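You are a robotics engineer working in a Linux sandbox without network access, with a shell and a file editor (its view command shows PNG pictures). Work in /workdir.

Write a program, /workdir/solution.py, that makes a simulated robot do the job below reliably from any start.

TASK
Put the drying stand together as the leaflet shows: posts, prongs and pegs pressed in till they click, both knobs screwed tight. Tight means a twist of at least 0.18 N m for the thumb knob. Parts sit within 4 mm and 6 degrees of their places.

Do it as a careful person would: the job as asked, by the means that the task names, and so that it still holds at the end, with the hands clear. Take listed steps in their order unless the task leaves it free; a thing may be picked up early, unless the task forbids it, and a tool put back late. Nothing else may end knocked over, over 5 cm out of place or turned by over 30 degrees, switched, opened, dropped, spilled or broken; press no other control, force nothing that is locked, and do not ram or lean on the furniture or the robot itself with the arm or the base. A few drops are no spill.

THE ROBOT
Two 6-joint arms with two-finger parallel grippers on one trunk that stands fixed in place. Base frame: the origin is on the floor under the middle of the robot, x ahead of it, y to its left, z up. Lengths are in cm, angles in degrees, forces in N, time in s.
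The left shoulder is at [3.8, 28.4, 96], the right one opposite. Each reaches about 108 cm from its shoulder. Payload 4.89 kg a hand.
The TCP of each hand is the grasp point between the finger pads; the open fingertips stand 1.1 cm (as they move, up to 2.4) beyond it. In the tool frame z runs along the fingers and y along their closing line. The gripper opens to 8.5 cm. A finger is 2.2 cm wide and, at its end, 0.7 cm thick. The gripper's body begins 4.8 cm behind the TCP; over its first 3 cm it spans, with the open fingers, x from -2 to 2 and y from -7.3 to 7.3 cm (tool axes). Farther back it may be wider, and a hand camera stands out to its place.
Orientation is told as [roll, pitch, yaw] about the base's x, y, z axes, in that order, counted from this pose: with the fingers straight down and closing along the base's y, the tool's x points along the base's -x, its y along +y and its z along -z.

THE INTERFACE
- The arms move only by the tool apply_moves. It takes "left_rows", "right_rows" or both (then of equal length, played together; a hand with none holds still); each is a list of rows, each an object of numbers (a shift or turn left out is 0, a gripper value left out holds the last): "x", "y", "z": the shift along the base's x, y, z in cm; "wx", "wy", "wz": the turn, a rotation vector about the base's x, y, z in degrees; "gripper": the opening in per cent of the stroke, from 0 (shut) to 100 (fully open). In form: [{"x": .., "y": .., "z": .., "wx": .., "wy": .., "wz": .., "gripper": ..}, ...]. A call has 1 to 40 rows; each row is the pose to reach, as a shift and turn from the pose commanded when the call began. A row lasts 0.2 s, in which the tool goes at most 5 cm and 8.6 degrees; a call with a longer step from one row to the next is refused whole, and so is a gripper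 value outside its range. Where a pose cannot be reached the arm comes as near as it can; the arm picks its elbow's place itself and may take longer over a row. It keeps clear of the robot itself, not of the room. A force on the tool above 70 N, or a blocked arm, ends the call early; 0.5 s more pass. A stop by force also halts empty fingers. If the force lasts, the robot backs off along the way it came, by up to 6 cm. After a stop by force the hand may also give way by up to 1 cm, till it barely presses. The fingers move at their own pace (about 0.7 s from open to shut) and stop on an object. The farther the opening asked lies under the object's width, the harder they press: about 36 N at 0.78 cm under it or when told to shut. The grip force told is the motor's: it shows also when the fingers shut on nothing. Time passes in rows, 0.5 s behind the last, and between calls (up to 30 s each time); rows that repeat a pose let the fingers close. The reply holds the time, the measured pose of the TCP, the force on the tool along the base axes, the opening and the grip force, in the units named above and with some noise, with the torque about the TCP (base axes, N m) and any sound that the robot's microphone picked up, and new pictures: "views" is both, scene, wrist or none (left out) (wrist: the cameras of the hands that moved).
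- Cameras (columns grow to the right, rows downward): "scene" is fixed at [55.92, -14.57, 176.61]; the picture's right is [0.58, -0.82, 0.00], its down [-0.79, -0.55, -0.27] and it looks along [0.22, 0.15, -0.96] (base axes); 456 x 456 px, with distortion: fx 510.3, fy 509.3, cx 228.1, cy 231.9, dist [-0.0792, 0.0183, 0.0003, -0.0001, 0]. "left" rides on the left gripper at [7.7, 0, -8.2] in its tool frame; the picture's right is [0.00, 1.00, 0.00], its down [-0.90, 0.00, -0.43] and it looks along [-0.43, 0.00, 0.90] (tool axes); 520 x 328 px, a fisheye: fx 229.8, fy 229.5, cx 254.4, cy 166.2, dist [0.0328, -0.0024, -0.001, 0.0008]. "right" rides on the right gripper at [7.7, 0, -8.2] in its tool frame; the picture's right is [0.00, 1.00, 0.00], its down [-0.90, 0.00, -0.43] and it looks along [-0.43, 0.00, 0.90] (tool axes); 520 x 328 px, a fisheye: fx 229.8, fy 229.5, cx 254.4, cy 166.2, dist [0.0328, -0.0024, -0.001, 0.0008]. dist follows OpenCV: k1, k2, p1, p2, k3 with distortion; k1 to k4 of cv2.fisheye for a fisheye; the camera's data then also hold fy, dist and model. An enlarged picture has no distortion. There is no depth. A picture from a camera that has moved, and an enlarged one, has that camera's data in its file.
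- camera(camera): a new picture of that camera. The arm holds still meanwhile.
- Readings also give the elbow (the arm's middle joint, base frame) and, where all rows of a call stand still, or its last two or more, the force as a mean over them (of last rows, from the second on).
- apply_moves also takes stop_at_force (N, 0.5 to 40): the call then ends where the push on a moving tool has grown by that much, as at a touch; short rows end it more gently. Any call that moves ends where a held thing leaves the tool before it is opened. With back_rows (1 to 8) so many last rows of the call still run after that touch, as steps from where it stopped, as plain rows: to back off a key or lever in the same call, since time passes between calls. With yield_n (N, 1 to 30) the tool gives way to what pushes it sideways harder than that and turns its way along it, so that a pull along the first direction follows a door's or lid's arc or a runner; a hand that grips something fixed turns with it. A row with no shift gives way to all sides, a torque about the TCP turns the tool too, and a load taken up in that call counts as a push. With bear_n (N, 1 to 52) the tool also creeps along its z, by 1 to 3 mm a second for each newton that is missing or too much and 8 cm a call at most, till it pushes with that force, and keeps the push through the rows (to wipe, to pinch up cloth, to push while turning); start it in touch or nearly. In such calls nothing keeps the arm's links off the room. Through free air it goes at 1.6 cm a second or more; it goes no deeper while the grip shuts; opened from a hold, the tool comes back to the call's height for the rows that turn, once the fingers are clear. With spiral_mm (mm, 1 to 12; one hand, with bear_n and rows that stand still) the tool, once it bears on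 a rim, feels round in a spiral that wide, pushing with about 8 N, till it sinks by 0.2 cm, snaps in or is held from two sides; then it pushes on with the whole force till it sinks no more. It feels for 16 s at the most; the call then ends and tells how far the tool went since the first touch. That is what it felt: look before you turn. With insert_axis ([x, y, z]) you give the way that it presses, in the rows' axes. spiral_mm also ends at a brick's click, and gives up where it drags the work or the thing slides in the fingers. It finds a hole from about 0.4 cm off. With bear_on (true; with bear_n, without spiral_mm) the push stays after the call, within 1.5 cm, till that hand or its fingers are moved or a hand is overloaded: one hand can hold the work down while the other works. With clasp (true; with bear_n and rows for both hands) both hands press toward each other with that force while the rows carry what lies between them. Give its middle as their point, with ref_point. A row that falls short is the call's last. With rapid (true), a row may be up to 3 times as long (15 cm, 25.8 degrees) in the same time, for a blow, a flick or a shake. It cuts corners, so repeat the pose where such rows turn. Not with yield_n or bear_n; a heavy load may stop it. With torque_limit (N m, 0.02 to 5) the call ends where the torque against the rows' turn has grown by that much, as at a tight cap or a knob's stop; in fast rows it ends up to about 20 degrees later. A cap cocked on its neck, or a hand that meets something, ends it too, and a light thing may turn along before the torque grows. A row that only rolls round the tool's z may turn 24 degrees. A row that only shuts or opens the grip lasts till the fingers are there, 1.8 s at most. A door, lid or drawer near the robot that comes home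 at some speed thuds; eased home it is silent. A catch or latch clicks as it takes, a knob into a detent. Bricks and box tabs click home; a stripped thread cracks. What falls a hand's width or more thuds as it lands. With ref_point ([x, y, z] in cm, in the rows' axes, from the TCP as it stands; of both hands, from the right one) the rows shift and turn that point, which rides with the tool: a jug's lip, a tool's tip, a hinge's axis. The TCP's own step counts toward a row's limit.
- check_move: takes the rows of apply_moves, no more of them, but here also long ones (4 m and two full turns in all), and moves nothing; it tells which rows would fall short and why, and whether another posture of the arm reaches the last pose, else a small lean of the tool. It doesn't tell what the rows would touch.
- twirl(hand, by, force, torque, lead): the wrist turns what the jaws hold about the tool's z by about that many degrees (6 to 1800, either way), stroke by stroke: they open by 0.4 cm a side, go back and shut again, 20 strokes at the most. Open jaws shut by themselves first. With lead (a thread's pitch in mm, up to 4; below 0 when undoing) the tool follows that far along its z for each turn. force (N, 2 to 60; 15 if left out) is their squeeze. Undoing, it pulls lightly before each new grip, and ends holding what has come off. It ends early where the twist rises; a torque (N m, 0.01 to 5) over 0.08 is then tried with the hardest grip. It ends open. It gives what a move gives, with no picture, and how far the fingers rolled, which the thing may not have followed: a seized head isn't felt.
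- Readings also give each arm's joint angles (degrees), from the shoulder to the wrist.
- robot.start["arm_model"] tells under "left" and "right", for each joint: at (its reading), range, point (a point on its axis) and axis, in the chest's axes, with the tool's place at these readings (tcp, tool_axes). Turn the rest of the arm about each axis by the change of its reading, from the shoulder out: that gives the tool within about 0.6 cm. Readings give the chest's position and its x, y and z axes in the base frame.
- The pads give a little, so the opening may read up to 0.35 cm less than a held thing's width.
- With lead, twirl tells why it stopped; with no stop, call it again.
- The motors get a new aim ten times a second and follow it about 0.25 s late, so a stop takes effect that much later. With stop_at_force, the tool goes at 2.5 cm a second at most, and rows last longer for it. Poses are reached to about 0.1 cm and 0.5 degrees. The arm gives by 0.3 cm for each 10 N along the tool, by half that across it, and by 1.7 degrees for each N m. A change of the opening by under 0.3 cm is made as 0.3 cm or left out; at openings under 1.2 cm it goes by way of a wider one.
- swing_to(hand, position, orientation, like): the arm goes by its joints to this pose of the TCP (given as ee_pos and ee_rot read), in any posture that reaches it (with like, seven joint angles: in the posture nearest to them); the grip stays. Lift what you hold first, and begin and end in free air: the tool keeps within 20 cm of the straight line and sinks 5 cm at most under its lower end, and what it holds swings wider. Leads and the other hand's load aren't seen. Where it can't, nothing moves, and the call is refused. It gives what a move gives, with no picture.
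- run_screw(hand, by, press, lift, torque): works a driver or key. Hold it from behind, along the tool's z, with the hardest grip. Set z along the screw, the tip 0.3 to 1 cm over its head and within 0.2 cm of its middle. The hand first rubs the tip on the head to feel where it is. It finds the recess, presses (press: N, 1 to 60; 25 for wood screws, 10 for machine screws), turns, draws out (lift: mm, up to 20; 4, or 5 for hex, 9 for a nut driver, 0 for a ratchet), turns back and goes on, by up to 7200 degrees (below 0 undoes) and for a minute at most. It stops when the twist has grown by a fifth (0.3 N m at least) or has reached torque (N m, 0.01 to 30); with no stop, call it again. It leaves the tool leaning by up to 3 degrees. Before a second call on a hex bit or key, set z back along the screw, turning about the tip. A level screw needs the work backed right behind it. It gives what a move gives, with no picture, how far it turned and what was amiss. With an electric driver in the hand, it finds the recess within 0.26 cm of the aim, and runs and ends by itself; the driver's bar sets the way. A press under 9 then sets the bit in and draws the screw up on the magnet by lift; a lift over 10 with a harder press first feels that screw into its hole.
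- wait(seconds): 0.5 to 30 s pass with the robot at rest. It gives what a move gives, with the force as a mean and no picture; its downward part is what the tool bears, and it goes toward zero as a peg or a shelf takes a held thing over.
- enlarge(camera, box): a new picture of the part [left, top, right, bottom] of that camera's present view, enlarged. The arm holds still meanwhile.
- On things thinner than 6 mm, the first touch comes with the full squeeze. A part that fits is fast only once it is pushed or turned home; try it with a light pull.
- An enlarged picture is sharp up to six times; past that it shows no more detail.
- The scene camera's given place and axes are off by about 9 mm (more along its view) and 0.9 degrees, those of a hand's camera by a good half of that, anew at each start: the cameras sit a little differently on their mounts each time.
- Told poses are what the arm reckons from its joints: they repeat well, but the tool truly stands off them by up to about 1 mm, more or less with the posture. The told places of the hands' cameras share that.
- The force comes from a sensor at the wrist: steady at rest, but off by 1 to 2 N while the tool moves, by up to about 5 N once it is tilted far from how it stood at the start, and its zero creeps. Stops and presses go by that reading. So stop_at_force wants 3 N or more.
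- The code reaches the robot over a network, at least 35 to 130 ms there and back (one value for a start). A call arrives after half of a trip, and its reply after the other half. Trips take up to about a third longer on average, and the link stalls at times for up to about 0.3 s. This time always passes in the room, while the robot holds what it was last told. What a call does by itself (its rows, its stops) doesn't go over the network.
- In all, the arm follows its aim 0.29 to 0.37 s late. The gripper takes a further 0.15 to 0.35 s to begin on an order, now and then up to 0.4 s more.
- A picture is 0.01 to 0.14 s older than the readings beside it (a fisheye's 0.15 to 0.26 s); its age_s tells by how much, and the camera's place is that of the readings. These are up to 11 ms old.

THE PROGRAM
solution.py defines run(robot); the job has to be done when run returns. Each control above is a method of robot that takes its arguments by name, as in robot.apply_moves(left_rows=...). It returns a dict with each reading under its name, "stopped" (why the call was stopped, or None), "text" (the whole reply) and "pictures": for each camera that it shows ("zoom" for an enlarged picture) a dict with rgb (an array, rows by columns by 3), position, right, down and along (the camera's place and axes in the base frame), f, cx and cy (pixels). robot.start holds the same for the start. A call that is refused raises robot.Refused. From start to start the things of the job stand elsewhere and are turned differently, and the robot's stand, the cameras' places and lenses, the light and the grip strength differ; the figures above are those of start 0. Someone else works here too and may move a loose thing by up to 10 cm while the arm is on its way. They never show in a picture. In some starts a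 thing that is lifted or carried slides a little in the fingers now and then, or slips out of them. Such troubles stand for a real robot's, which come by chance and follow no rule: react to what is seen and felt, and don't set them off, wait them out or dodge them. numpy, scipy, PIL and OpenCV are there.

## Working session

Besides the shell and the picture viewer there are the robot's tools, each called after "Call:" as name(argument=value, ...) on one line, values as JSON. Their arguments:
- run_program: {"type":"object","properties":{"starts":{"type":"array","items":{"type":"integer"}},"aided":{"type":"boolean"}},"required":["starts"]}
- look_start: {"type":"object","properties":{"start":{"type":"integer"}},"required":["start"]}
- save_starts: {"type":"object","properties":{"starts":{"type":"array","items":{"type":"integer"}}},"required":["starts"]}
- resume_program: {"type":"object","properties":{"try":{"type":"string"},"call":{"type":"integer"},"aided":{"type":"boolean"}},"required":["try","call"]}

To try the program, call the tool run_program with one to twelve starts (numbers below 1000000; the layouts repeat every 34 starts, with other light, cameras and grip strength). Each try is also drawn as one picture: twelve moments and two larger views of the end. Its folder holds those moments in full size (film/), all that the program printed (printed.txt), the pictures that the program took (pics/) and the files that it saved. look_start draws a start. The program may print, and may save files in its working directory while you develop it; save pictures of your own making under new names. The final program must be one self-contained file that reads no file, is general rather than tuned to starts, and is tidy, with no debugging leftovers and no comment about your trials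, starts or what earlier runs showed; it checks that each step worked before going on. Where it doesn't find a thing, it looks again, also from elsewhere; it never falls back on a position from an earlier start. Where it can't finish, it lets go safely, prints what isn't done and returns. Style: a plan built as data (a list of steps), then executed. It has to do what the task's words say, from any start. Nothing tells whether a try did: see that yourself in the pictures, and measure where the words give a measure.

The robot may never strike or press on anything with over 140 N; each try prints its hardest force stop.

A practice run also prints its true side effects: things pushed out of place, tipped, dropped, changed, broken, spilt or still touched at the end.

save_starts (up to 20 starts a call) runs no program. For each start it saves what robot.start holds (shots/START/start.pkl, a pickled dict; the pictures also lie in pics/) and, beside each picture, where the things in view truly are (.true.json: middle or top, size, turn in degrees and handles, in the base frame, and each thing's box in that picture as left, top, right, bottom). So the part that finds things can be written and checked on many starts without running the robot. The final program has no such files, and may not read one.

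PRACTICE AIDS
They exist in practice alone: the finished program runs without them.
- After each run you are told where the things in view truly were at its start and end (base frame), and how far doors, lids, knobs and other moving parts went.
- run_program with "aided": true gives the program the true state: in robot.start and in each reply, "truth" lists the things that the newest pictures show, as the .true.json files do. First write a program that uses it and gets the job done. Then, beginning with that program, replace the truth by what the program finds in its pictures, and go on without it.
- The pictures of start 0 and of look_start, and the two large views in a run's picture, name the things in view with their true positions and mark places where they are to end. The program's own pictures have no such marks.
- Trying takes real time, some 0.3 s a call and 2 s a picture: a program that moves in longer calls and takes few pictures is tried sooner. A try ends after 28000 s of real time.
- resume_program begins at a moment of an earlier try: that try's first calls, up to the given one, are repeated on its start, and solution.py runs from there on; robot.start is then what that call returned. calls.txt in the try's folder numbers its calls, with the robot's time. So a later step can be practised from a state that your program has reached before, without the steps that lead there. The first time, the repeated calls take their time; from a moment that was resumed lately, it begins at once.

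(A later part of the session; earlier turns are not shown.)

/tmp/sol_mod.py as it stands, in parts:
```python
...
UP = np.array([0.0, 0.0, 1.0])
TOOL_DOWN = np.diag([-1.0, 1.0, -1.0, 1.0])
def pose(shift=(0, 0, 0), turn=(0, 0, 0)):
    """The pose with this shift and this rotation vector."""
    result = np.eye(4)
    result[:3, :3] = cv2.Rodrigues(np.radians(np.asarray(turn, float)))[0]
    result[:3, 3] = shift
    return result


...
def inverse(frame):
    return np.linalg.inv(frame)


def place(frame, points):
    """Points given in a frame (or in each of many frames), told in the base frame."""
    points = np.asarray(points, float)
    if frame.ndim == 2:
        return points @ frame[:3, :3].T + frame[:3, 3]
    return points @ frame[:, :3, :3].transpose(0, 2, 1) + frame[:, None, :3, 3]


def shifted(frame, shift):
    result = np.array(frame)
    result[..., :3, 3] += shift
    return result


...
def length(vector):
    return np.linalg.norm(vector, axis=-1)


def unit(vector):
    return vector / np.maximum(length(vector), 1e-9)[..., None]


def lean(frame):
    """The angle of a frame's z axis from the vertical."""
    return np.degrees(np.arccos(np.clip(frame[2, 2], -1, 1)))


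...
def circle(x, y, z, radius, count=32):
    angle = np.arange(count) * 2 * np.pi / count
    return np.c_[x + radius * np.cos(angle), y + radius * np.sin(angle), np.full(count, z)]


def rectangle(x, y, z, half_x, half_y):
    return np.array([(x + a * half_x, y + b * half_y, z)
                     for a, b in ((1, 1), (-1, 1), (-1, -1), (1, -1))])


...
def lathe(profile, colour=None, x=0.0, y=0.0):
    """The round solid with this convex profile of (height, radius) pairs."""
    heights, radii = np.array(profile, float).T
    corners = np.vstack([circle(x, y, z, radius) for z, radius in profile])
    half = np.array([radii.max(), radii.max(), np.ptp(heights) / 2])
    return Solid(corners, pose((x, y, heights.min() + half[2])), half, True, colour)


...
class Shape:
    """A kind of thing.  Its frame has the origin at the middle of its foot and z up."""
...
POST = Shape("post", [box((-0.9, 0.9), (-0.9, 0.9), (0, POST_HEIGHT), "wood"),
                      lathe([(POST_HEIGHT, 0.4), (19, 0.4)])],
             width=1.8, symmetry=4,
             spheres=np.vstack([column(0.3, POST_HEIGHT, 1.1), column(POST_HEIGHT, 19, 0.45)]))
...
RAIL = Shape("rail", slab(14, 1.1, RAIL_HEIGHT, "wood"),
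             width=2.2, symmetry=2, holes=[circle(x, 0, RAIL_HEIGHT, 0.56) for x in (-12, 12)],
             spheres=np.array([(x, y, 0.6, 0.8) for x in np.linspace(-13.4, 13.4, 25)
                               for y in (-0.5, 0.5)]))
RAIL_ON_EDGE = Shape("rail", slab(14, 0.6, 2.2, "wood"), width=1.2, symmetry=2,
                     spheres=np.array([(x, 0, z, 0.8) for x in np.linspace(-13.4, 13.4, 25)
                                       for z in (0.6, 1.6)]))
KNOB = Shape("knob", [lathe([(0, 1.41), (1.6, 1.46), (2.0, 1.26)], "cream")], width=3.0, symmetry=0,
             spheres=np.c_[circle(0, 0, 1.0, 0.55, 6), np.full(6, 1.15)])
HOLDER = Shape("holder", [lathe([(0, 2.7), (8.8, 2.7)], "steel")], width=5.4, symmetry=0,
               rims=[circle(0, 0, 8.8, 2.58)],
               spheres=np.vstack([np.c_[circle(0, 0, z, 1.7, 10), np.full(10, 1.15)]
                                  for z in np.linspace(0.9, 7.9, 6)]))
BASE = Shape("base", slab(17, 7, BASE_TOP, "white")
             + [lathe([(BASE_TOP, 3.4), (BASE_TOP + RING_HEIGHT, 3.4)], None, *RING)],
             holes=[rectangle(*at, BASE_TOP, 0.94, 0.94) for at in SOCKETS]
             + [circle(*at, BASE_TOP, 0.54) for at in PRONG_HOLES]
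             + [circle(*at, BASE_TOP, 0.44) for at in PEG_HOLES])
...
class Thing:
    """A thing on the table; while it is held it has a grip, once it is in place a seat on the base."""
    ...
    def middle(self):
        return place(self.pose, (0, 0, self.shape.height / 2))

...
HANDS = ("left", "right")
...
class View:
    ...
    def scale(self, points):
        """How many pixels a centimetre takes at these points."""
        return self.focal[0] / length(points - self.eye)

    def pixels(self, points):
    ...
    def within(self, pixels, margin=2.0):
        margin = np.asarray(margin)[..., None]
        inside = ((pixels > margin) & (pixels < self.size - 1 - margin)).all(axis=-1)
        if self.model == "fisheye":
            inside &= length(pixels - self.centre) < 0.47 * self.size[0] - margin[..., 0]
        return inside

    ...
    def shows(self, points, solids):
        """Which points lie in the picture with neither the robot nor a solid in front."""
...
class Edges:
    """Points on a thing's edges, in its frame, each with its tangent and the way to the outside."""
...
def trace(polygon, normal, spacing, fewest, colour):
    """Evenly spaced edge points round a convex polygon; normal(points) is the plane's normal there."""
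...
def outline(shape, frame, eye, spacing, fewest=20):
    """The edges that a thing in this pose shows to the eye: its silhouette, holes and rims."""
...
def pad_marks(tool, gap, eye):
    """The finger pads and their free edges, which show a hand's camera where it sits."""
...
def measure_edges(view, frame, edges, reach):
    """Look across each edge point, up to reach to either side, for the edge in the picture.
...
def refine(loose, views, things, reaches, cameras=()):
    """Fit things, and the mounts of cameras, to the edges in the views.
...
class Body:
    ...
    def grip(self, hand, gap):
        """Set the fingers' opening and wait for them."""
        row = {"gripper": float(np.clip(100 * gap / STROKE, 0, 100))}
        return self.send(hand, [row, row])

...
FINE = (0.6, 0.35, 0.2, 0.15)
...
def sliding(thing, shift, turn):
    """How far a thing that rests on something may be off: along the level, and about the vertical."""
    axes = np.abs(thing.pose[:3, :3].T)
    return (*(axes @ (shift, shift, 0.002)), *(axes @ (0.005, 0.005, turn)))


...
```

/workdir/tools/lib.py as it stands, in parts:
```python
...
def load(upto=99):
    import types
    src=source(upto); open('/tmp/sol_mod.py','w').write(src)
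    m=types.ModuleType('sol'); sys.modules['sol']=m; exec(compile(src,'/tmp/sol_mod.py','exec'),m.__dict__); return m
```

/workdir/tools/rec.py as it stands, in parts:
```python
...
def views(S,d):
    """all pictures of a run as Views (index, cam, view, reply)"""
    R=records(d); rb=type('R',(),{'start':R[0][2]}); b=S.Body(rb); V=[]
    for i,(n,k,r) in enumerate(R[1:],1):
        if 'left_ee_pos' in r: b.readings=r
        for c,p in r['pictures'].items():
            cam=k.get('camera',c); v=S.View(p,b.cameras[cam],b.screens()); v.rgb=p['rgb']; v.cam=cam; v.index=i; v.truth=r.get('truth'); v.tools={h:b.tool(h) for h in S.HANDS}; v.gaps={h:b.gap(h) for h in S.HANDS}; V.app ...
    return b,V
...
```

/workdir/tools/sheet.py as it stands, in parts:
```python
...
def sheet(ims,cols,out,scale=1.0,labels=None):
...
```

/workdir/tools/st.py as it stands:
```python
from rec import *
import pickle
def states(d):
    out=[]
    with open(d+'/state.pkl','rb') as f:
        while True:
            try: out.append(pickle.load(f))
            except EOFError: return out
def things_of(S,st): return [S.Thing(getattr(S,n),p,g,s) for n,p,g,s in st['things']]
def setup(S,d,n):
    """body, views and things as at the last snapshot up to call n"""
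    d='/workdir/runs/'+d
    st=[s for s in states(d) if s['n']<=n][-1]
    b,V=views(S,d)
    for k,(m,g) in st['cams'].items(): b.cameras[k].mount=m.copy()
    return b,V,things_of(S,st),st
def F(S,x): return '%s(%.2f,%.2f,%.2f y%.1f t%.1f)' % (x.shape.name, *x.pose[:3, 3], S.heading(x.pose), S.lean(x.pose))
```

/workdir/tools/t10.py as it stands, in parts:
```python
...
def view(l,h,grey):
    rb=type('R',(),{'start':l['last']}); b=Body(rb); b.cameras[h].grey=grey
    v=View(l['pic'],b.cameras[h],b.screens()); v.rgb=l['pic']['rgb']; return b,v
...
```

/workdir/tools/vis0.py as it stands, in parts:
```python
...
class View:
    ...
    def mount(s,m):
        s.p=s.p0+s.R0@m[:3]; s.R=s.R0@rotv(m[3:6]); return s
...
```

View /workdir/pics/sheet.png

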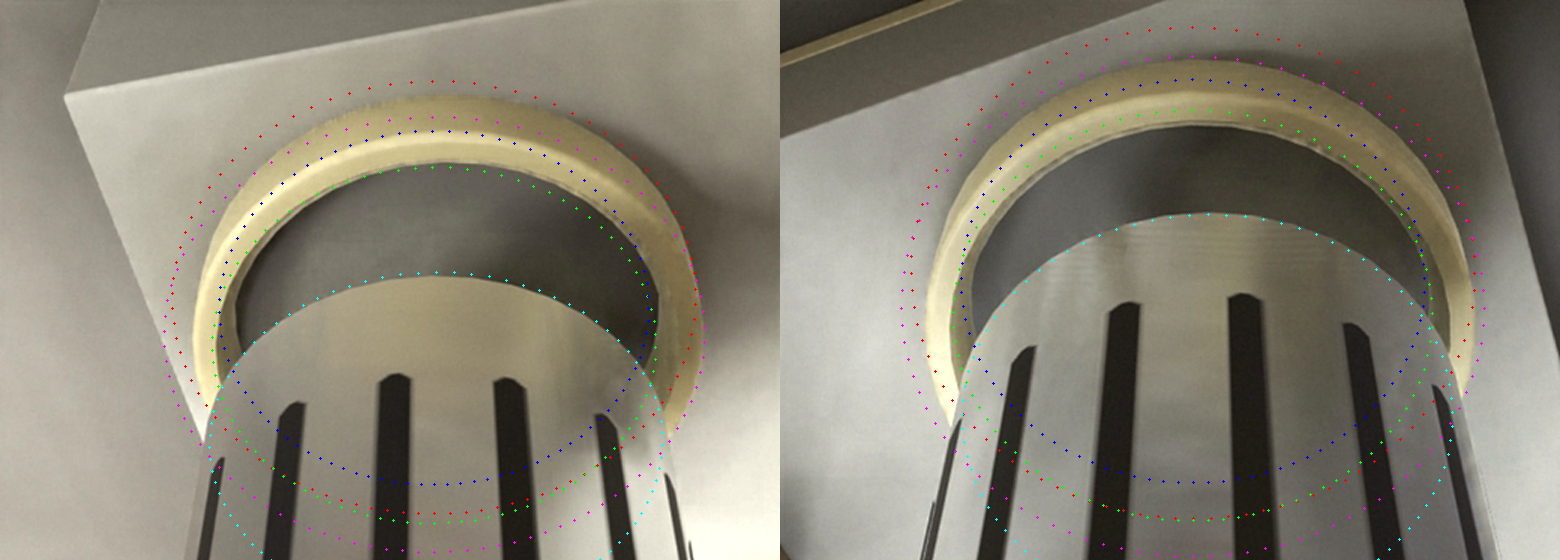

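```bash
cd /workdir/tools; cat > t19.py <<'E'
from st import *
import re
S=load(); globals().update({k:v for k,v in vars(S).items() if not k.startswith('__')})
data=[]
for s in (2,3,4,6,9,10,12,13):
    run='021_start%d'%s
    L=open('/workdir/runs/%s/log.txt'%run).read().split('\n')
    k=[i for i,l in enumerate(L) if '== holder' in l][0]
    n=int([l for l in L[k:] if ' lined ' in l][0].split()[0])
    b,V,W,st=setup(S,run,n)
    h,i=next(iter(st['held'].items())); p=W[i]; base=[t for t in W if t.shape is BASE][0]
    wide,close=[v for v in V if v.index<=st['n']][-2:]
    p.pose=wide.tools[h]@inverse(p.grip)
    refine({base:sliding(base,.2,.3)},[wide],W,FINE)
    data.append((s,close,base,p,W))
def edges_for(x,view,base,W):
    cx,cy,R,h,r=x
    sh=Shape('ring',[lathe([(3.5,R),(3.5+h-.12,R),(3.5+h,R-.12)],'cream',cx,cy)])
    e=outline(sh,base.pose,view.eye,.1)
    out=[e]
    eye=place(inverse(base.pose),view.eye); d=unit(eye[:2]-(cx,cy))
    for z,sg in ((3.5+h,1),(3.5,-1)):
        c=circle(cx,cy,z,r,120); t=trace(c,lambda p:UP,.1,20,'cream'); t.outward*=-1
        # keep the part that bounds the visible floor
        other=3.5+h if z==3.5 else 3.5
        q=t.points+(eye-t.points)*((other-z)/(eye[2]-z))
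        out.append(t[length(q[:,:2]-(cx,cy))<r])
    e=Edges(*map(np.concatenate,zip(*(vars(k).values() for k in out))))
    return e
x=np.array([13.25,-3,3.2,.7,2.85])
def model(x,e,x0):
    P=e.points.copy(); rad=P[:,:2]-x0[:2]; rr=length(rad); inner=rr<x0[4]+.02
    P[:,:2]=x[:2]+unit(rad)*(rr+np.where(inner,x[4]-x0[4],x[2]-x0[2]))[:,None]
    P[:,2]+=np.where(P[:,2]>3.52,x[3]-x0[3],0); return P
for reach in (.3,.2,.12,.08,.05):
    obs=[]
    for s,v,base,p,W in data:
        e=edges_for(x,v,base,W); e=e[v.shows(place(base.pose,e.points),[so for t in W if t is not base for so in t.solids])]
        seen,nr,fit=measure_edges(v,base.pose,e,reach); obs.append((v,base,e,seen,nr,fit))
    def res(y):
        return np.concatenate([np.sqrt(fit)*((v.pixels(place(base.pose,model(y[:5]+np.r_[y[5+2*j:7+2*j],0,0,0],e,x)))-seen)*nr).sum(1) for j,(v,base,e,seen,nr,fit) in enumerate(obs)]+[y[5:]*100])
    y=least_squares(res,np.r_[x,np.zeros(2*len(obs))],loss='cauchy').x; x=y[:5]; print(x.round(3),np.mean([o[5].mean() for o in obs]).round(2))
print(y[5:].reshape(-1,2).round(2))
ims=[]
for j,(v,base,e,seen,nr,fit) in enumerate(obs):
    im=np.clip(v.rgb*1.3,0,255).astype(np.uint8)
    for u,f in zip(v.pixels(place(base.pose,e.points+np.r_[y[5+2*j:7+2*j],0])),fit): cv2.circle(im,(int(round(u[0])),int(round(u[1]))),1,(0,255,0) if f>.3 else (255,0,0),-1)
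    ims.append(im[:400])
sheet(ims,4,'/workdir/pics/sheet.png',.75)
E
python t19.py
```

```text
[13.226 -3.006  3.214  0.954  2.912] 0.88
[13.226 -3.004  3.216  0.963  2.917] 0.85
[13.229 -3.003  3.215  0.971  2.922] 0.8
[13.228 -3.004  3.215  0.968  2.924] 0.73
[13.227 -3.004  3.217  0.958  2.926] 0.66
[[ 0.02 -0.  ]
 [ 0.01 -0.  ]
 [-0.01 -0.01]
 [-0.    0.  ]
 [-0.    0.03]
 [ 0.02 -0.01]
 [-0.01  0.  ]
 [ 0.    0.  ]]
```

View /workdir/pics/sheet.png

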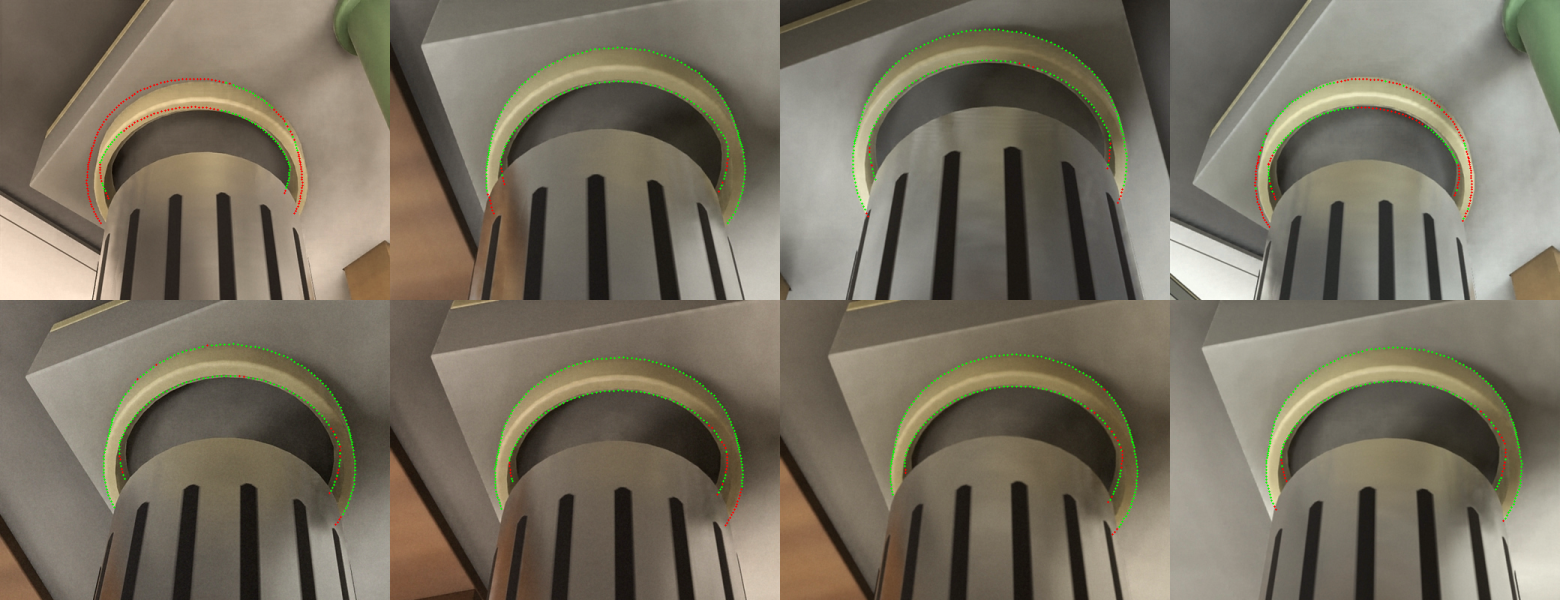

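```bash
cd /workdir/tools; cat > t20.py <<'E'
from st import *
S=load(); globals().update({k:v for k,v in vars(S).items() if not k.startswith('__')})
ims=[]
for s,j in ((3,0),(3,1),(5,0),(6,0),(9,-1),(15,0)):
    run='021_start%d'%s
    L=open('/workdir/runs/%s/log.txt'%run).read().split('\n')
    k=[i for i,l in enumerate(L) if '== rail' in l][0]; k2=([i for i,l in enumerate(L) if '== knob' in l]+[len(L)])[0]
    n=int([l for l in L[k:k2] if ' lined ' in l][j].split()[0])
    b,V,W,st=setup(S,run,n)
    h,i=next(iter(st['held'].items())); p=W[i]; base=[t for t in W if t.shape is BASE][0]
    wide,close=[v for v in V if v.index<=st['n']][-2:]
    p.pose=wide.tools[h]@inverse(p.grip)
    print(s,n,refine({base:sliding(base,.2,.3)},[wide],W,FINE)[base].round(2),F(S,base),'tilt',lean(p.grip@TOOL_DOWN).round())
    posts=[t for t in W if t.shape is POST]
    for t in posts: t.pose=base.pose@t.seat
    for v in (wide,close):
        im=np.clip(v.rgb*1.2,0,255).astype(np.uint8)
        def dots(P,c):
            for u in v.pixels(P): cv2.circle(im,(int(round(u[0])),int(round(u[1]))),0 if v is wide else 1,c,-1)
        for t in posts:
            dots(place(t.pose,circle(0,0,19,.4,16)),(255,0,0)); dots(place(t.pose,trace(rectangle(0,0,17,.9,.9),lambda p:UP,.2,4,'').points),(0,0,255))
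        dots(place(p.pose,outline(RAIL,p.pose,v.eye,.2).points),(255,0,255))
        ims.append(im if v is close else np.vstack([im,np.zeros((192,520,3),np.uint8)]))
sheet(ims,4,'/workdir/pics/sheet.png',.75)
E
python t20.py
```

```text
3 127 0.88 base(81.38,27.98,74.00 y-90.6 t0.0) tilt 1.0
3 144 0.87 base(81.39,28.00,74.00 y-90.6 t0.0) tilt 1.0
5 151 0.78 base(80.45,26.43,74.00 y-172.4 t0.0) tilt 1.0
6 127 0.85 base(81.63,27.02,74.00 y2.3 t0.0) tilt 1.0
9 125 0.92 base(77.09,26.50,74.00 y-82.5 t0.0) tilt 0.0
15 137 0.82 base(87.73,13.91,74.00 y-93.5 t0.0) tilt 36.0
```

View /workdir/pics/sheet.png

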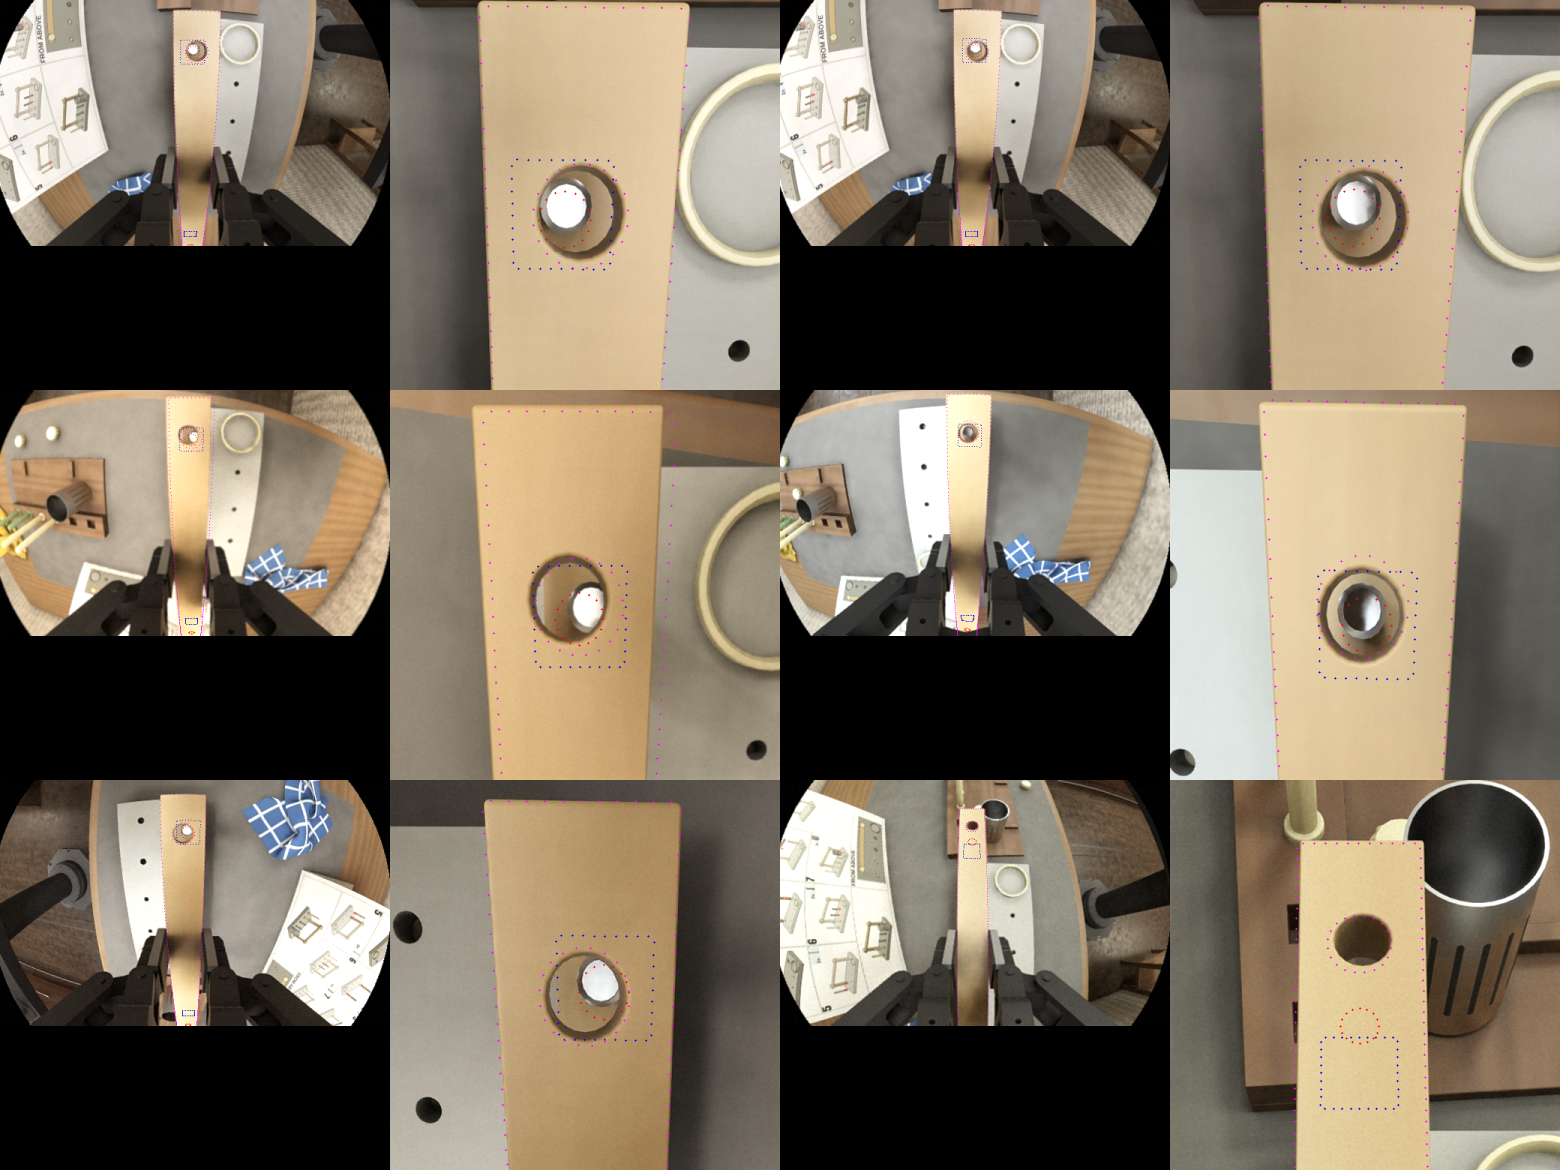

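```bash
cd /workdir/tools; cat > t21.py <<'E'
from st import *
import re
S=load(); globals().update({k:v for k,v in vars(S).items() if not k.startswith('__')})
A=[]
for s in (1,2,3,4,5,6,9,10,12,13,15):
    run='021_start%d'%s
    L=open('/workdir/runs/%s/log.txt'%run).read().split('\n')
    k=[i for i,l in enumerate(L) if '== rail' in l][0]; k2=([i for i,l in enumerate(L) if '== knob' in l]+[len(L)])[0]
    n=int([l for l in L[k:k2] if ' lined ' in l][-1].split()[0])
    b,V,W,st=setup(S,run,n)
    h,i=next(iter(st['held'].items())); p=W[i]; base=[t for t in W if t.shape is BASE][0]
    wide,close=[v for v in V if v.index<=st['n']][-2:]
    cell=type('C',(),{})(); 
    p.pose=wide.tools[h]@inverse(p.grip)
    refine({p:(0.1,0.08,0.04,0.2,0.6,0.3)},[wide,close],[t for t in W if t is not p],(0.3,.15,.08,.05))
    refine({base:sliding(base,.2,.3)},[wide],W,FINE)
    T={o['name']:o for o in wide.truth}
    R=p.pose[:3,:3].T
    tb=[o for n_,o in T.items() if n_.endswith('base')][0]; tr=[o for n_,o in T.items() if n_.endswith('rail')]
    db=R@(np.r_[tb['centre'][:2],0]-base.pose[:3,3]*(1,1,0)); dr=R@(np.array(tr[0]['centre'])-p.middle) if tr else np.zeros(3)*np.nan
    ps=[o for n_,o in T.items() if 'post' in n_]
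    dp=[(R@(np.r_[o['centre'][:2],0]-base.pose[:3,3]*(1,1,0)))[:2].round(2) for o in ps]
    print(s,h,'tilt %.0f'%lean(p.grip@TOOL_DOWN),'true-model base',db[:2].round(2),'rail',dr.round(2),'mount',b.cameras[h].mount.round(2),dp)
    A.append(np.r_[db[:2],dr,b.cameras[h].mount])
print(np.nanmean(A,0).round(2),np.nanstd(A,0).round(2))
E
python t21.py
```

```text
1 left tilt 0 true-model base [ 0.09 -0.05] rail [ 0.23  0.02 -0.04] mount [ 0.   -0.07  0.35 -0.03  0.34 -0.11] [array([12.1 ,  4.61])]
2 left tilt 0 true-model base [0.09 0.08] rail [0.16 0.05 0.03] mount [ 0.02 -0.53 -0.3  -0.39 -0.05 -0.12] [array([-11.94,   4.61])]
3 left tilt 1 true-model base [-0.2   0.08] rail [ 0.15  0.14 -0.09] mount [-0.46 -0.14  0.76 -0.55  0.92 -0.13] [array([11.76, -4.55])]
4 left tilt 0 true-model base [ 0.05 -0.07] rail [ 0.19 -0.01 -0.05] mount [-0.15 -0.37 -1.27 -0.27  0.14  0.17] [array([-11.94,  -4.59])]
5 left tilt 1 true-model base [0.06 0.07] rail [ 0.16 -0.09  0.06] mount [ 0.18 -0.58  0.13 -0.8  -0.09 -0.15] [array([-12.02,  -4.42])]
6 left tilt 1 true-model base [-0.03 -0.01] rail [ 0.14 -0.01 -0.13] mount [ 0.06 -0.24 -0.13 -0.87  0.51 -0.61] [array([-12.04,   4.52])]
9 left tilt 0 true-model base [-0.    0.01] rail [ 0.21  0.09 -0.12] mount [ 0.38 -0.15  1.01 -0.05  0.26  0.12] [array([-11.99,   4.65])]
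10 left tilt 36 true-model base [-0.11  0.03] rail [0.27 0.07 0.1 ] mount [-0.08 -0.84  0.45 -1.18  1.2  -0.28] [array([-12.14,  -4.64])]
12 left tilt 0 true-model base [ 0.09 -0.05] rail [ 0.16 -0.1   0.04] mount [ 0.08  0.12 -0.47 -0.11  0.48  0.63] [array([12.09, -4.65])]
13 left tilt 0 true-model base [0.07 0.05] rail [0.29 0.03 0.01] mount [-0.1  -0.62  0.13 -0.63 -0.45  0.28] [array([12.15, -4.44])]
15 left tilt 35 true-model base [0.08 0.14] rail [0.26 0.06 0.03] mount [-0.12 -0.48  0.11 -0.23  0.13 -0.13] [array([-11.94,  -4.55])]
[ 0.02  0.03  0.2   0.02 -0.01 -0.02 -0.36  0.07 -0.46  0.31 -0.03] [0.09 0.06 0.05 0.07 0.07 0.2  0.27 0.59 0.36 0.44 0.31]
```

```bash
cd /workdir/tools; ls; cat t13.py; cat lib.py; cat ../start0/pics/000_left.json
```

```text
ba_base.py
build.sh
calls.py
colstat.py
conv.py
ed.py
fake.py
layouts.py
lg.sh
lib.py
pr.sh
reach.py
rec.py
sheet.py
st.py
t1.py
t10.py
t11.py
t12.py
t13.py
t14.py
t15.py
t16.py
t17.py
t18.py
t19.py
t2.py
t20.py
t21.py
t3.py
t4.py
t5.py
t6.py
t7.py
t8.py
t9.py
vis0.py
from st import *
import sys
S=load(); globals().update({k:v for k,v in vars(S).items() if not k.startswith('__')})
def tr(v,t):
    c=[o for o in v.truth or [] if o['name'].endswith(t.shape.name)]
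    return min(c,key=lambda o:length(t.middle[:2]-o['centre'][:2])) if c else None
for run in sys.argv[1:]:
    d='/workdir/runs/'+run; ST=states(d); R=records(d); b,V=views(S,d)
    st=[s for s in ST if s['tag']=='load'][0]
    base0=[t for t in things_of(S,st) if t.shape is BASE][0].pose
    BV=[v for v in V if v.cam!='scene'][:8]
    for mode in (0,1):
        cams=[b.cameras[h] for h in HANDS]
        for h in HANDS: b.cameras[h].mount=st['cams'][h][0].copy()
        base=Thing(BASE,base0.copy())
        for v in BV: v.marks=[pad_marks(v.tools[v.cam],v.gaps[v.cam],v.eye)] if mode else []
        refine({base:(0.2,0.2,0.01,0.01,0.01,1)},BV,[],(0.45,0.45,0.3,0.3,0.2,0.12) if mode else (0.2,0.12),cams)
        q=refine({base:(0.2,0.2,0.01,0.01,0.01,1)},BV,[],(0.12,),cams)[base]
        print(run,mode,F(S,base),'q%.3f'%q,[c.mount.round(2).tolist() for c in cams])
        out=[]
        for s in ST:
            if s['tag']!='load' or not s['held']: continue
            W=things_of(S,s); h,i=next(iter(s['held'].items())); p=W[i]
            if p.shape not in (KNOB,POST): continue
            vs=[v for v in V if s['n']-1<=v.index<=s['n'] and v.cam==h]
            if not vs: continue
            tool=vs[-1].tools[h]; p.pose=tool@inverse(p.grip)
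            o=tr(vs[0],p)
            if o is None: continue
            if p.shape is KNOB:
                p.pose[2,3]=o['foot_top_z'][0]
                q=refine({p:(0.3,0.3,0.01,0.2,0.6,0.3)},vs,W,(0.5,.3,.15,.1))[p]
                e=p.middle-o['centre']; e[2]=0
                out.append('%s%s err x%.2f y%.2f q%.2f'%(p.shape.name,h[0],e@unit(tool[:3,0]*(1,1,0)),e@tool[:3,1],q))
        print('   ',out)
import glob,sys,os
sys.path.insert(0,'/workdir/tools')
def source(upto=99):
    return ''.join(open(f).read() for f in sorted(glob.glob('/workdir/src/[0-9]*.py')) if int(os.path.basename(f)[:2])<=upto)
def load(upto=99):
    import types
    src=source(upto); open('/tmp/sol_mod.py','w').write(src)
    m=types.ModuleType('sol'); sys.modules['sol']=m; exec(compile(src,'/tmp/sol_mod.py','exec'),m.__dict__); return m
{"position": [54.97, 19.21, 111.28], "right": [0.0014, 1.0, -0.0011], "down": [0.9023, -0.0008, 0.4311], "along": [0.4311, -0.0015, -0.9023], "f": 229.8, "cx": 254.4, "cy": 166.2, "fy": 229.5, "dist": [0.0328, -0.0024, -0.001, 0.0008], "model": "fisheye", "age_s": 0.218}
```

```bash
cd /workdir/tools; cat > t22.py <<'E'
from st import *
import sys
S=load(); globals().update({k:v for k,v in vars(S).items() if not k.startswith('__')})
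out={}
for s in map(int,sys.argv[1:]):
    run='021_start%d'%s
    d='/workdir/runs/'+run; ST=states(d); b,V=views(S,d)
    st=[s for s in ST if s['tag']=='load'][0]
    base0=[t for t in things_of(S,st) if t.shape is BASE][0].pose
    BV=[v for v in V if v.cam!='scene'][:8]
    res=[]
    for mode in (0,1):
        cams=[b.cameras[h] for h in HANDS]
        for h in HANDS: b.cameras[h].mount=st['cams'][h][0].copy()
        base=Thing(BASE,base0.copy())
        for v in BV: v.marks=[pad_marks(v.tools[v.cam],v.gaps[v.cam],v.eye)] if mode else []
        refine({base:(0.2,0.2,0.01,0.01,0.01,1)},BV,[],(0.3,0.3,0.2,0.12,.12),cams)
        res.append([c.mount.copy() for c in cams])
    out[s]=np.array(res)
    # keep light copies of all hand views for later study
pickle.dump(out,open('/tmp/m_%s.pkl'%sys.argv[1],'wb'))
E
(python t22.py 1 2 3 4 5 6 & python t22.py 7 9 10 12 13 15; wait); python - <<'E'
import pickle,numpy as np
o={**pickle.load(open('/tmp/m_1.pkl','rb')),**pickle.load(open('/tmp/m_7.pkl','rb'))}
A=np.array(list(o.values()))
for m in (0,1):
    for h in (0,1): print(m,h,A[:,m,h].mean(0).round(2),A[:,m,h].std(0).round(2))
D=(A[:,1]-A[:,0]).reshape(-1,6); print(D.mean(0).round(2),D.std(0).round(2))
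E
```

```text
0 0 [ 0.02 -0.04  0.06  0.07  0.26 -0.11] [0.2  0.22 0.57 0.27 0.33 0.36]
0 1 [ 0.17  0.11 -0.17 -0.2  -0.12 -0.04] [0.22 0.42 0.66 0.27 0.37 0.38]
1 0 [-0.01 -0.37  0.11 -0.42  0.3  -0.08] [0.2  0.27 0.57 0.35 0.43 0.33]
1 1 [ 0.09 -0.06 -0.13 -0.41 -0.01 -0.01] [0.24 0.42 0.66 0.27 0.45 0.39]
[-0.05 -0.24  0.05 -0.35  0.07  0.03] [0.13 0.14 0.03 0.23 0.19 0.08]
```

```bash
cd /workdir/tools; cat > t23.py <<'E'
from st import *
S=load(); globals().update({k:v for k,v in vars(S).items() if not k.startswith('__')})
o={**pickle.load(open('/tmp/m_1.pkl','rb')),**pickle.load(open('/tmp/m_7.pkl','rb'))}
ims=[]
for s in (2,6,12):
    run='021_start%d'%s
    L=open('/workdir/runs/%s/log.txt'%run).read().split('\n')
    k=[i for i,l in enumerate(L) if '== knob' in l][0]
    n=int([l for l in L[k:] if ' lined ' in l][0].split()[0])
    b,V,W,st=setup(S,run,n)
    h,i=next(iter(st['held'].items())); p=W[i]
    wide,close=[v for v in V if v.index<=st['n']][-2:]
    t=[t for t in wide.truth if 'knob' in t['name'] and t['centre'][2]>90][-1]
    t=max([t for t in wide.truth if 'knob' in t['name']],key=lambda t:t['centre'][2]); print(t)
    p.pose=pose((*t['centre'][:2],t['foot_top_z'][0]))
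    im=np.clip(close.rgb*1.2,0,255).astype(np.uint8)
    for m,c in ((0,(255,0,0)),(1,(0,255,0))):
        b.cameras[h].mount=o[s][m,HANDS.index(h)]
        pads,e=pad_marks(wide.tools[h],wide.gaps[h],wide.eye)
        for P in (place(pads.pose,e.points),place(p.pose,outline(KNOB,p.pose,close.eye,.1).points)):
            for u in close.pixels(P): cv2.circle(im,(int(round(u[0])),int(round(u[1]))),1,c,-1)
    ims.append(im)
sheet(ims,3,'/workdir/pics/sheet.png',1)
E
python t23.py
```

```text
{'name': 'thumb knob', 'centre': [91.8, 24.7, 97.3], 'size': [3.0, 2.9, 2.0], 'yaw': 168.0, 'tilt': 0, 'foot_top_z': [96.3, 98.3]}
{'name': 'thumb knob', 'centre': [93.5, 32.3, 97.2], 'size': [3.0, 2.9, 2.0], 'yaw': -12.0, 'tilt': 0, 'foot_top_z': [96.2, 98.3]}
{'name': 'thumb knob', 'centre': [84.7, 17.2, 97.3], 'size': [3.0, 2.9, 2.0], 'yaw': 94.0, 'tilt': 0, 'foot_top_z': [96.2, 98.3]}
```

View /workdir/pics/sheet.png

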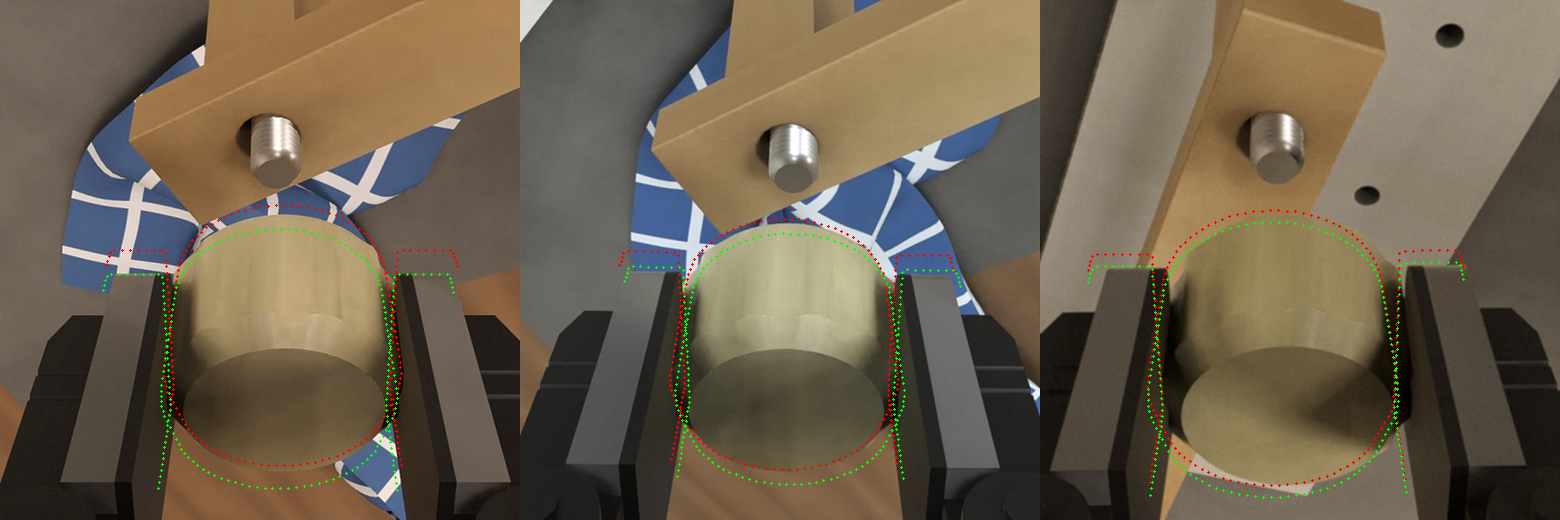

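```bash
cd /workdir/tools; cat > t24.py <<'E'
from st import *
import sys
S=load(); globals().update({k:v for k,v in vars(S).items() if not k.startswith('__')})
out=[]
for s in map(int,sys.argv[1:]):
    run='021_start%d'%s
    d='/workdir/runs/'+run; ST=states(d); b,V=views(S,d)
    st=[x for x in ST if x['tag']=='load'][0]
    base0=[t for t in things_of(S,st) if t.shape is BASE][0].pose
    BV=[v for v in V if v.cam!='scene'][:8]
    for dz in (None,0,.25,.4):
        cams=[b.cameras[h] for h in HANDS]
        for h in HANDS: b.cameras[h].mount=st['cams'][h][0].copy()
        base=Thing(BASE,base0.copy())
        for v in BV: v.marks=[pad_marks(v.tools[v.cam]@pose((0,0,-dz)),v.gaps[v.cam],v.eye)] if dz is not None else []
        refine({base:(0.2,0.2,0.01,0.01,0.01,1)},BV,[],(0.3,0.3,0.2,0.12,.12),cams)
        for c in cams: out.append((dz,'mount',c.mount.copy()))
        for x in ST:
            if x['tag']!='load' or not x['held']: continue
            W=things_of(S,x); h,i=next(iter(x['held'].items())); p=W[i]
            vs=[v for v in V if x['n']-1<=v.index<=x['n'] and v.cam==h]
            if len(vs)<2 or vs[-1].model: continue
            tool=vs[0].tools[h]; p.pose=tool@inverse(p.grip)
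            c=[o for o in vs[0].truth or [] if o['name'].endswith(p.shape.name)]
            if not c or p.shape is RAIL_ON_EDGE or lean(p.pose)>4: continue
            o=min(c,key=lambda o:length(p.middle-o['centre']))
            p.pose=shifted(p.pose,(o['centre'][2]-p.middle[2])*UP)
            q=refine({p:(0.3,0.3,0.01,0.2,0.6,0.3)},vs,[t for t in W if t is not p],(0.4,.3,.15,.08,.05))[p]
            e=p.middle-o['centre']
            out.append((dz,p.shape.name,np.array([e@unit(tool[:3,0]*(1,1,0)),e@tool[:3,1],q])))
pickle.dump(out,open('/tmp/m_%s.pkl'%sys.argv[1],'wb'))
E
(python t24.py 1 2 3 4 5 6 & python t24.py 7 9 10 12 13 15; wait); python - <<'E'
import pickle,numpy as np
o=pickle.load(open('/tmp/m_1.pkl','rb'))+pickle.load(open('/tmp/m_7.pkl','rb'))
for k in ('mount','post','rail','knob','prong','peg','holder'):
    for dz in (None,0,.25,.4):
        A=np.array([a for d,n,a in o if d==dz and n==k]); print(k,dz,len(A),np.median(A,0).round(2),A.std(0).round(2))
E
```

```text
mount None 24 [ 0.09 -0.   -0.11 -0.12  0.03  0.03] [0.22 0.35 0.62 0.3  0.4  0.37]
mount 0 24 [ 0.04 -0.23 -0.05 -0.44  0.15 -0.11] [0.22 0.39 0.63 0.31 0.46 0.36]
mount 0.25 24 [ 0.06 -0.15 -0.08 -0.33  0.15 -0.11] [0.22 0.38 0.62 0.34 0.46 0.37]
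mount 0.4 24 [ 0.06 -0.11 -0.11 -0.22  0.16 -0.1 ] [0.22 0.37 0.62 0.33 0.46 0.36]
post None 27 [0.05 0.05 0.87] [0.19 0.08 0.09]
post 0 27 [0.08 0.02 0.91] [0.25 0.05 0.09]
post 0.25 27 [0.09 0.02 0.88] [0.26 0.05 0.09]
post 0.4 27 [0.07 0.01 0.87] [0.23 0.05 0.09]
rail None 17 [ 0.05 -0.01  0.53] [0.09 0.1  0.09]
rail 0 17 [ 0.17 -0.02  0.53] [0.11 0.07 0.05]
rail 0.25 17 [ 0.1  -0.02  0.54] [0.08 0.07 0.07]
rail 0.4 17 [ 0.07 -0.02  0.53] [0.07 0.07 0.07]
knob None 22 [-0.19  0.03  0.58] [0.16 0.1  0.1 ]
knob 0 22 [ 0.15 -0.01  0.44] [0.2  0.11 0.08]
knob 0.25 22 [ 0.01 -0.03  0.51] [0.15 0.12 0.09]
knob 0.4 22 [-0.12 -0.03  0.59] [0.14 0.11 0.11]
prong None 19 [0.01 0.08 0.89] [0.11 0.06 0.03]
prong 0 19 [0.08 0.05 0.86] [0.11 0.05 0.04]
prong 0.25 19 [0.03 0.05 0.88] [0.09 0.05 0.03]
prong 0.4 19 [-0.01  0.05  0.89] [0.09 0.05 0.03]
peg None 26 [-0.02  0.06  0.78] [0.12 0.08 0.04]
peg 0 26 [0.09 0.03 0.75] [0.13 0.07 0.07]
peg 0.25 26 [0.07 0.03 0.75] [0.14 0.07 0.08]
peg 0.4 26 [0.   0.03 0.77] [0.13 0.06 0.05]
holder None 10 [-0.24  0.04  0.68] [0.13 0.09 0.08]
holder 0 10 [0.02 0.02 0.6 ] [0.1  0.08 0.07]
holder 0.25 10 [-0.12  0.04  0.6 ] [0.1  0.09 0.08]
holder 0.4 10 [-0.2   0.05  0.66] [0.09 0.1  0.07]
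```

```bash
cd /workdir/tools; cat > t25.py <<'E'
from st import *
import sys
S=load(); globals().update({k:v for k,v in vars(S).items() if not k.startswith('__')})
out=[]; ims=[]
for s in map(int,sys.argv[1:]):
    run='021_start%d'%s
    d='/workdir/runs/'+run; ST=states(d); b,V=views(S,d)
    st=[x for x in ST if x['tag']=='load'][0]
    base0=[t for t in things_of(S,st) if t.shape is BASE][0].pose
    BV=[v for v in V if v.cam!='scene'][:8]
    dz=.35
    cams=[b.cameras[h] for h in HANDS]
    for h in HANDS: b.cameras[h].mount=st['cams'][h][0].copy()
    base=Thing(BASE,base0.copy())
    for v in BV: v.marks=[pad_marks(v.tools[v.cam]@pose((0,0,-dz)),v.gaps[v.cam],v.eye)]
    refine({base:(0.2,0.2,0.01,0.01,0.01,1)},BV,[],(0.3,0.3,0.2,0.12,.12),cams)
    for x in ST:
        if x['tag']!='load' or not x['held']: continue
        W=things_of(S,x); h,i=next(iter(x['held'].items())); p=W[i]
        vs=[v for v in V if x['n']-1<=v.index<=x['n'] and v.cam==h]
        if len(vs)<2 or vs[-1].model or p.shape not in (KNOB,HOLDER): continue
        tool=vs[0].tools[h]; p.pose=tool@inverse(p.grip); v=vs[-1]
        c=[o for o in vs[0].truth or [] if o['name'].endswith(p.shape.name)]
        o=min(c,key=lambda o:length(p.middle-o['centre']))
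        if o['tilt']>1: continue
        e0=p.middle-o['centre']
        p.pose=shifted(p.pose,o['centre']-p.middle)
        e=outline(p.shape,p.pose,v.eye,.04); e=e[v.within(v.pixels(place(p.pose,e.points)),8)]
        seen,nr,fit=measure_edges(v,p.pose,e,.35); P=place(p.pose,e.points)
        m=((seen-v.pixels(P))*nr).sum(1)/v.scale(P)
        up=(nr[:,1]<-.85)&(fit>.15); lo=(nr[:,1]>.85)&(fit>.15); sd=(np.abs(nr[:,0])>.85)&(fit>.15)
        print(s,p.shape.name,'tilt %.0f'%lean(p.grip@TOOL_DOWN),'view %.0f'%np.degrees(np.arccos(unit(v.eye-p.middle)[2])),'outward miss: upper %.2f lower %.2f side %.2f'%tuple(np.median(m[k]) if k.sum()>3 else np.nan for k in (up,lo,sd)),'prev z err %.2f'%e0[2],o['size'])
E
(python t25.py 1 2 3 4 5 6 > /tmp/a.txt & python t25.py 7 9 10 12 13 15 >/tmp/b.txt; wait); cat /tmp/a.txt /tmp/b.txt | sort -k2,2 -k6,6n
```

```text
4 holder tilt 12 view 45 outward miss: upper -0.04 lower nan side -0.04 prev z err -0.10 [5.4, 5.4, 8.8]
12 holder tilt 22 view 51 outward miss: upper -0.07 lower nan side -0.06 prev z err -0.15 [5.4, 5.4, 8.8]
9 holder tilt 21 view 52 outward miss: upper -0.11 lower nan side 0.02 prev z err -0.14 [5.4, 5.4, 8.8]
3 holder tilt 22 view 53 outward miss: upper -0.21 lower nan side -0.06 prev z err -0.16 [5.4, 5.4, 8.8]
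6 holder tilt 22 view 53 outward miss: upper -0.15 lower nan side -0.05 prev z err -0.19 [5.4, 5.4, 8.8]
2 holder tilt 22 view 54 outward miss: upper -0.03 lower nan side -0.00 prev z err 0.13 [5.4, 5.4, 8.8]
13 holder tilt 21 view 55 outward miss: upper -0.10 lower nan side -0.06 prev z err -0.09 [5.4, 5.4, 8.8]
10 holder tilt 21 view 56 outward miss: upper -0.17 lower nan side 0.01 prev z err -0.20 [5.4, 5.4, 8.8]
9 knob tilt 24 view 13 outward miss: upper -0.22 lower 0.17 side -0.14 prev z err -0.01 [3.0, 2.9, 2.0]
13 knob tilt 24 view 16 outward miss: upper -0.13 lower 0.11 side -0.16 prev z err 0.04 [3.0, 2.9, 2.0]
1 knob tilt 0 view 38 outward miss: upper -0.21 lower 0.16 side -0.13 prev z err -0.09 [3.0, 2.9, 2.0]
1 knob tilt 0 view 38 outward miss: upper -0.23 lower 0.20 side -0.17 prev z err -0.06 [3.0, 2.9, 2.0]
3 knob tilt 0 view 38 outward miss: upper -0.16 lower 0.10 side -0.12 prev z err -0.05 [3.0, 2.9, 2.0]
4 knob tilt 0 view 38 outward miss: upper -0.05 lower -0.02 side 0.02 prev z err -0.14 [3.0, 2.9, 2.0]
6 knob tilt 0 view 38 outward miss: upper -0.02 lower -0.03 side -0.11 prev z err -0.05 [3.0, 2.9, 2.0]
3 knob tilt 0 view 39 outward miss: upper -0.05 lower -0.01 side 0.02 prev z err -0.10 [3.0, 2.9, 2.0]
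12 knob tilt 12 view 48 outward miss: upper 0.00 lower -0.08 side -0.10 prev z err -0.20 [3.0, 2.9, 2.0]
4 knob tilt 12 view 49 outward miss: upper -0.07 lower 0.03 side -0.09 prev z err -0.05 [3.0, 2.9, 2.0]
6 knob tilt 12 view 49 outward miss: upper -0.04 lower 0.01 side -0.07 prev z err -0.13 [3.0, 2.9, 2.0]
2 knob tilt 12 view 51 outward miss: upper 0.01 lower -0.04 side -0.05 prev z err -0.20 [3.0, 2.9, 2.0]
10 knob tilt 12 view 52 outward miss: upper -0.02 lower -0.03 side -0.02 prev z err -0.30 [3.0, 2.9, 2.0]
2 knob tilt 31 view 68 outward miss: upper -0.11 lower 0.09 side -0.02 prev z err -0.10 [3.0, 2.9, 2.0]
12 knob tilt 46 view 79 outward miss: upper -0.00 lower nan side -0.10 prev z err -0.09 [3.0, 2.9, 2.0]
```

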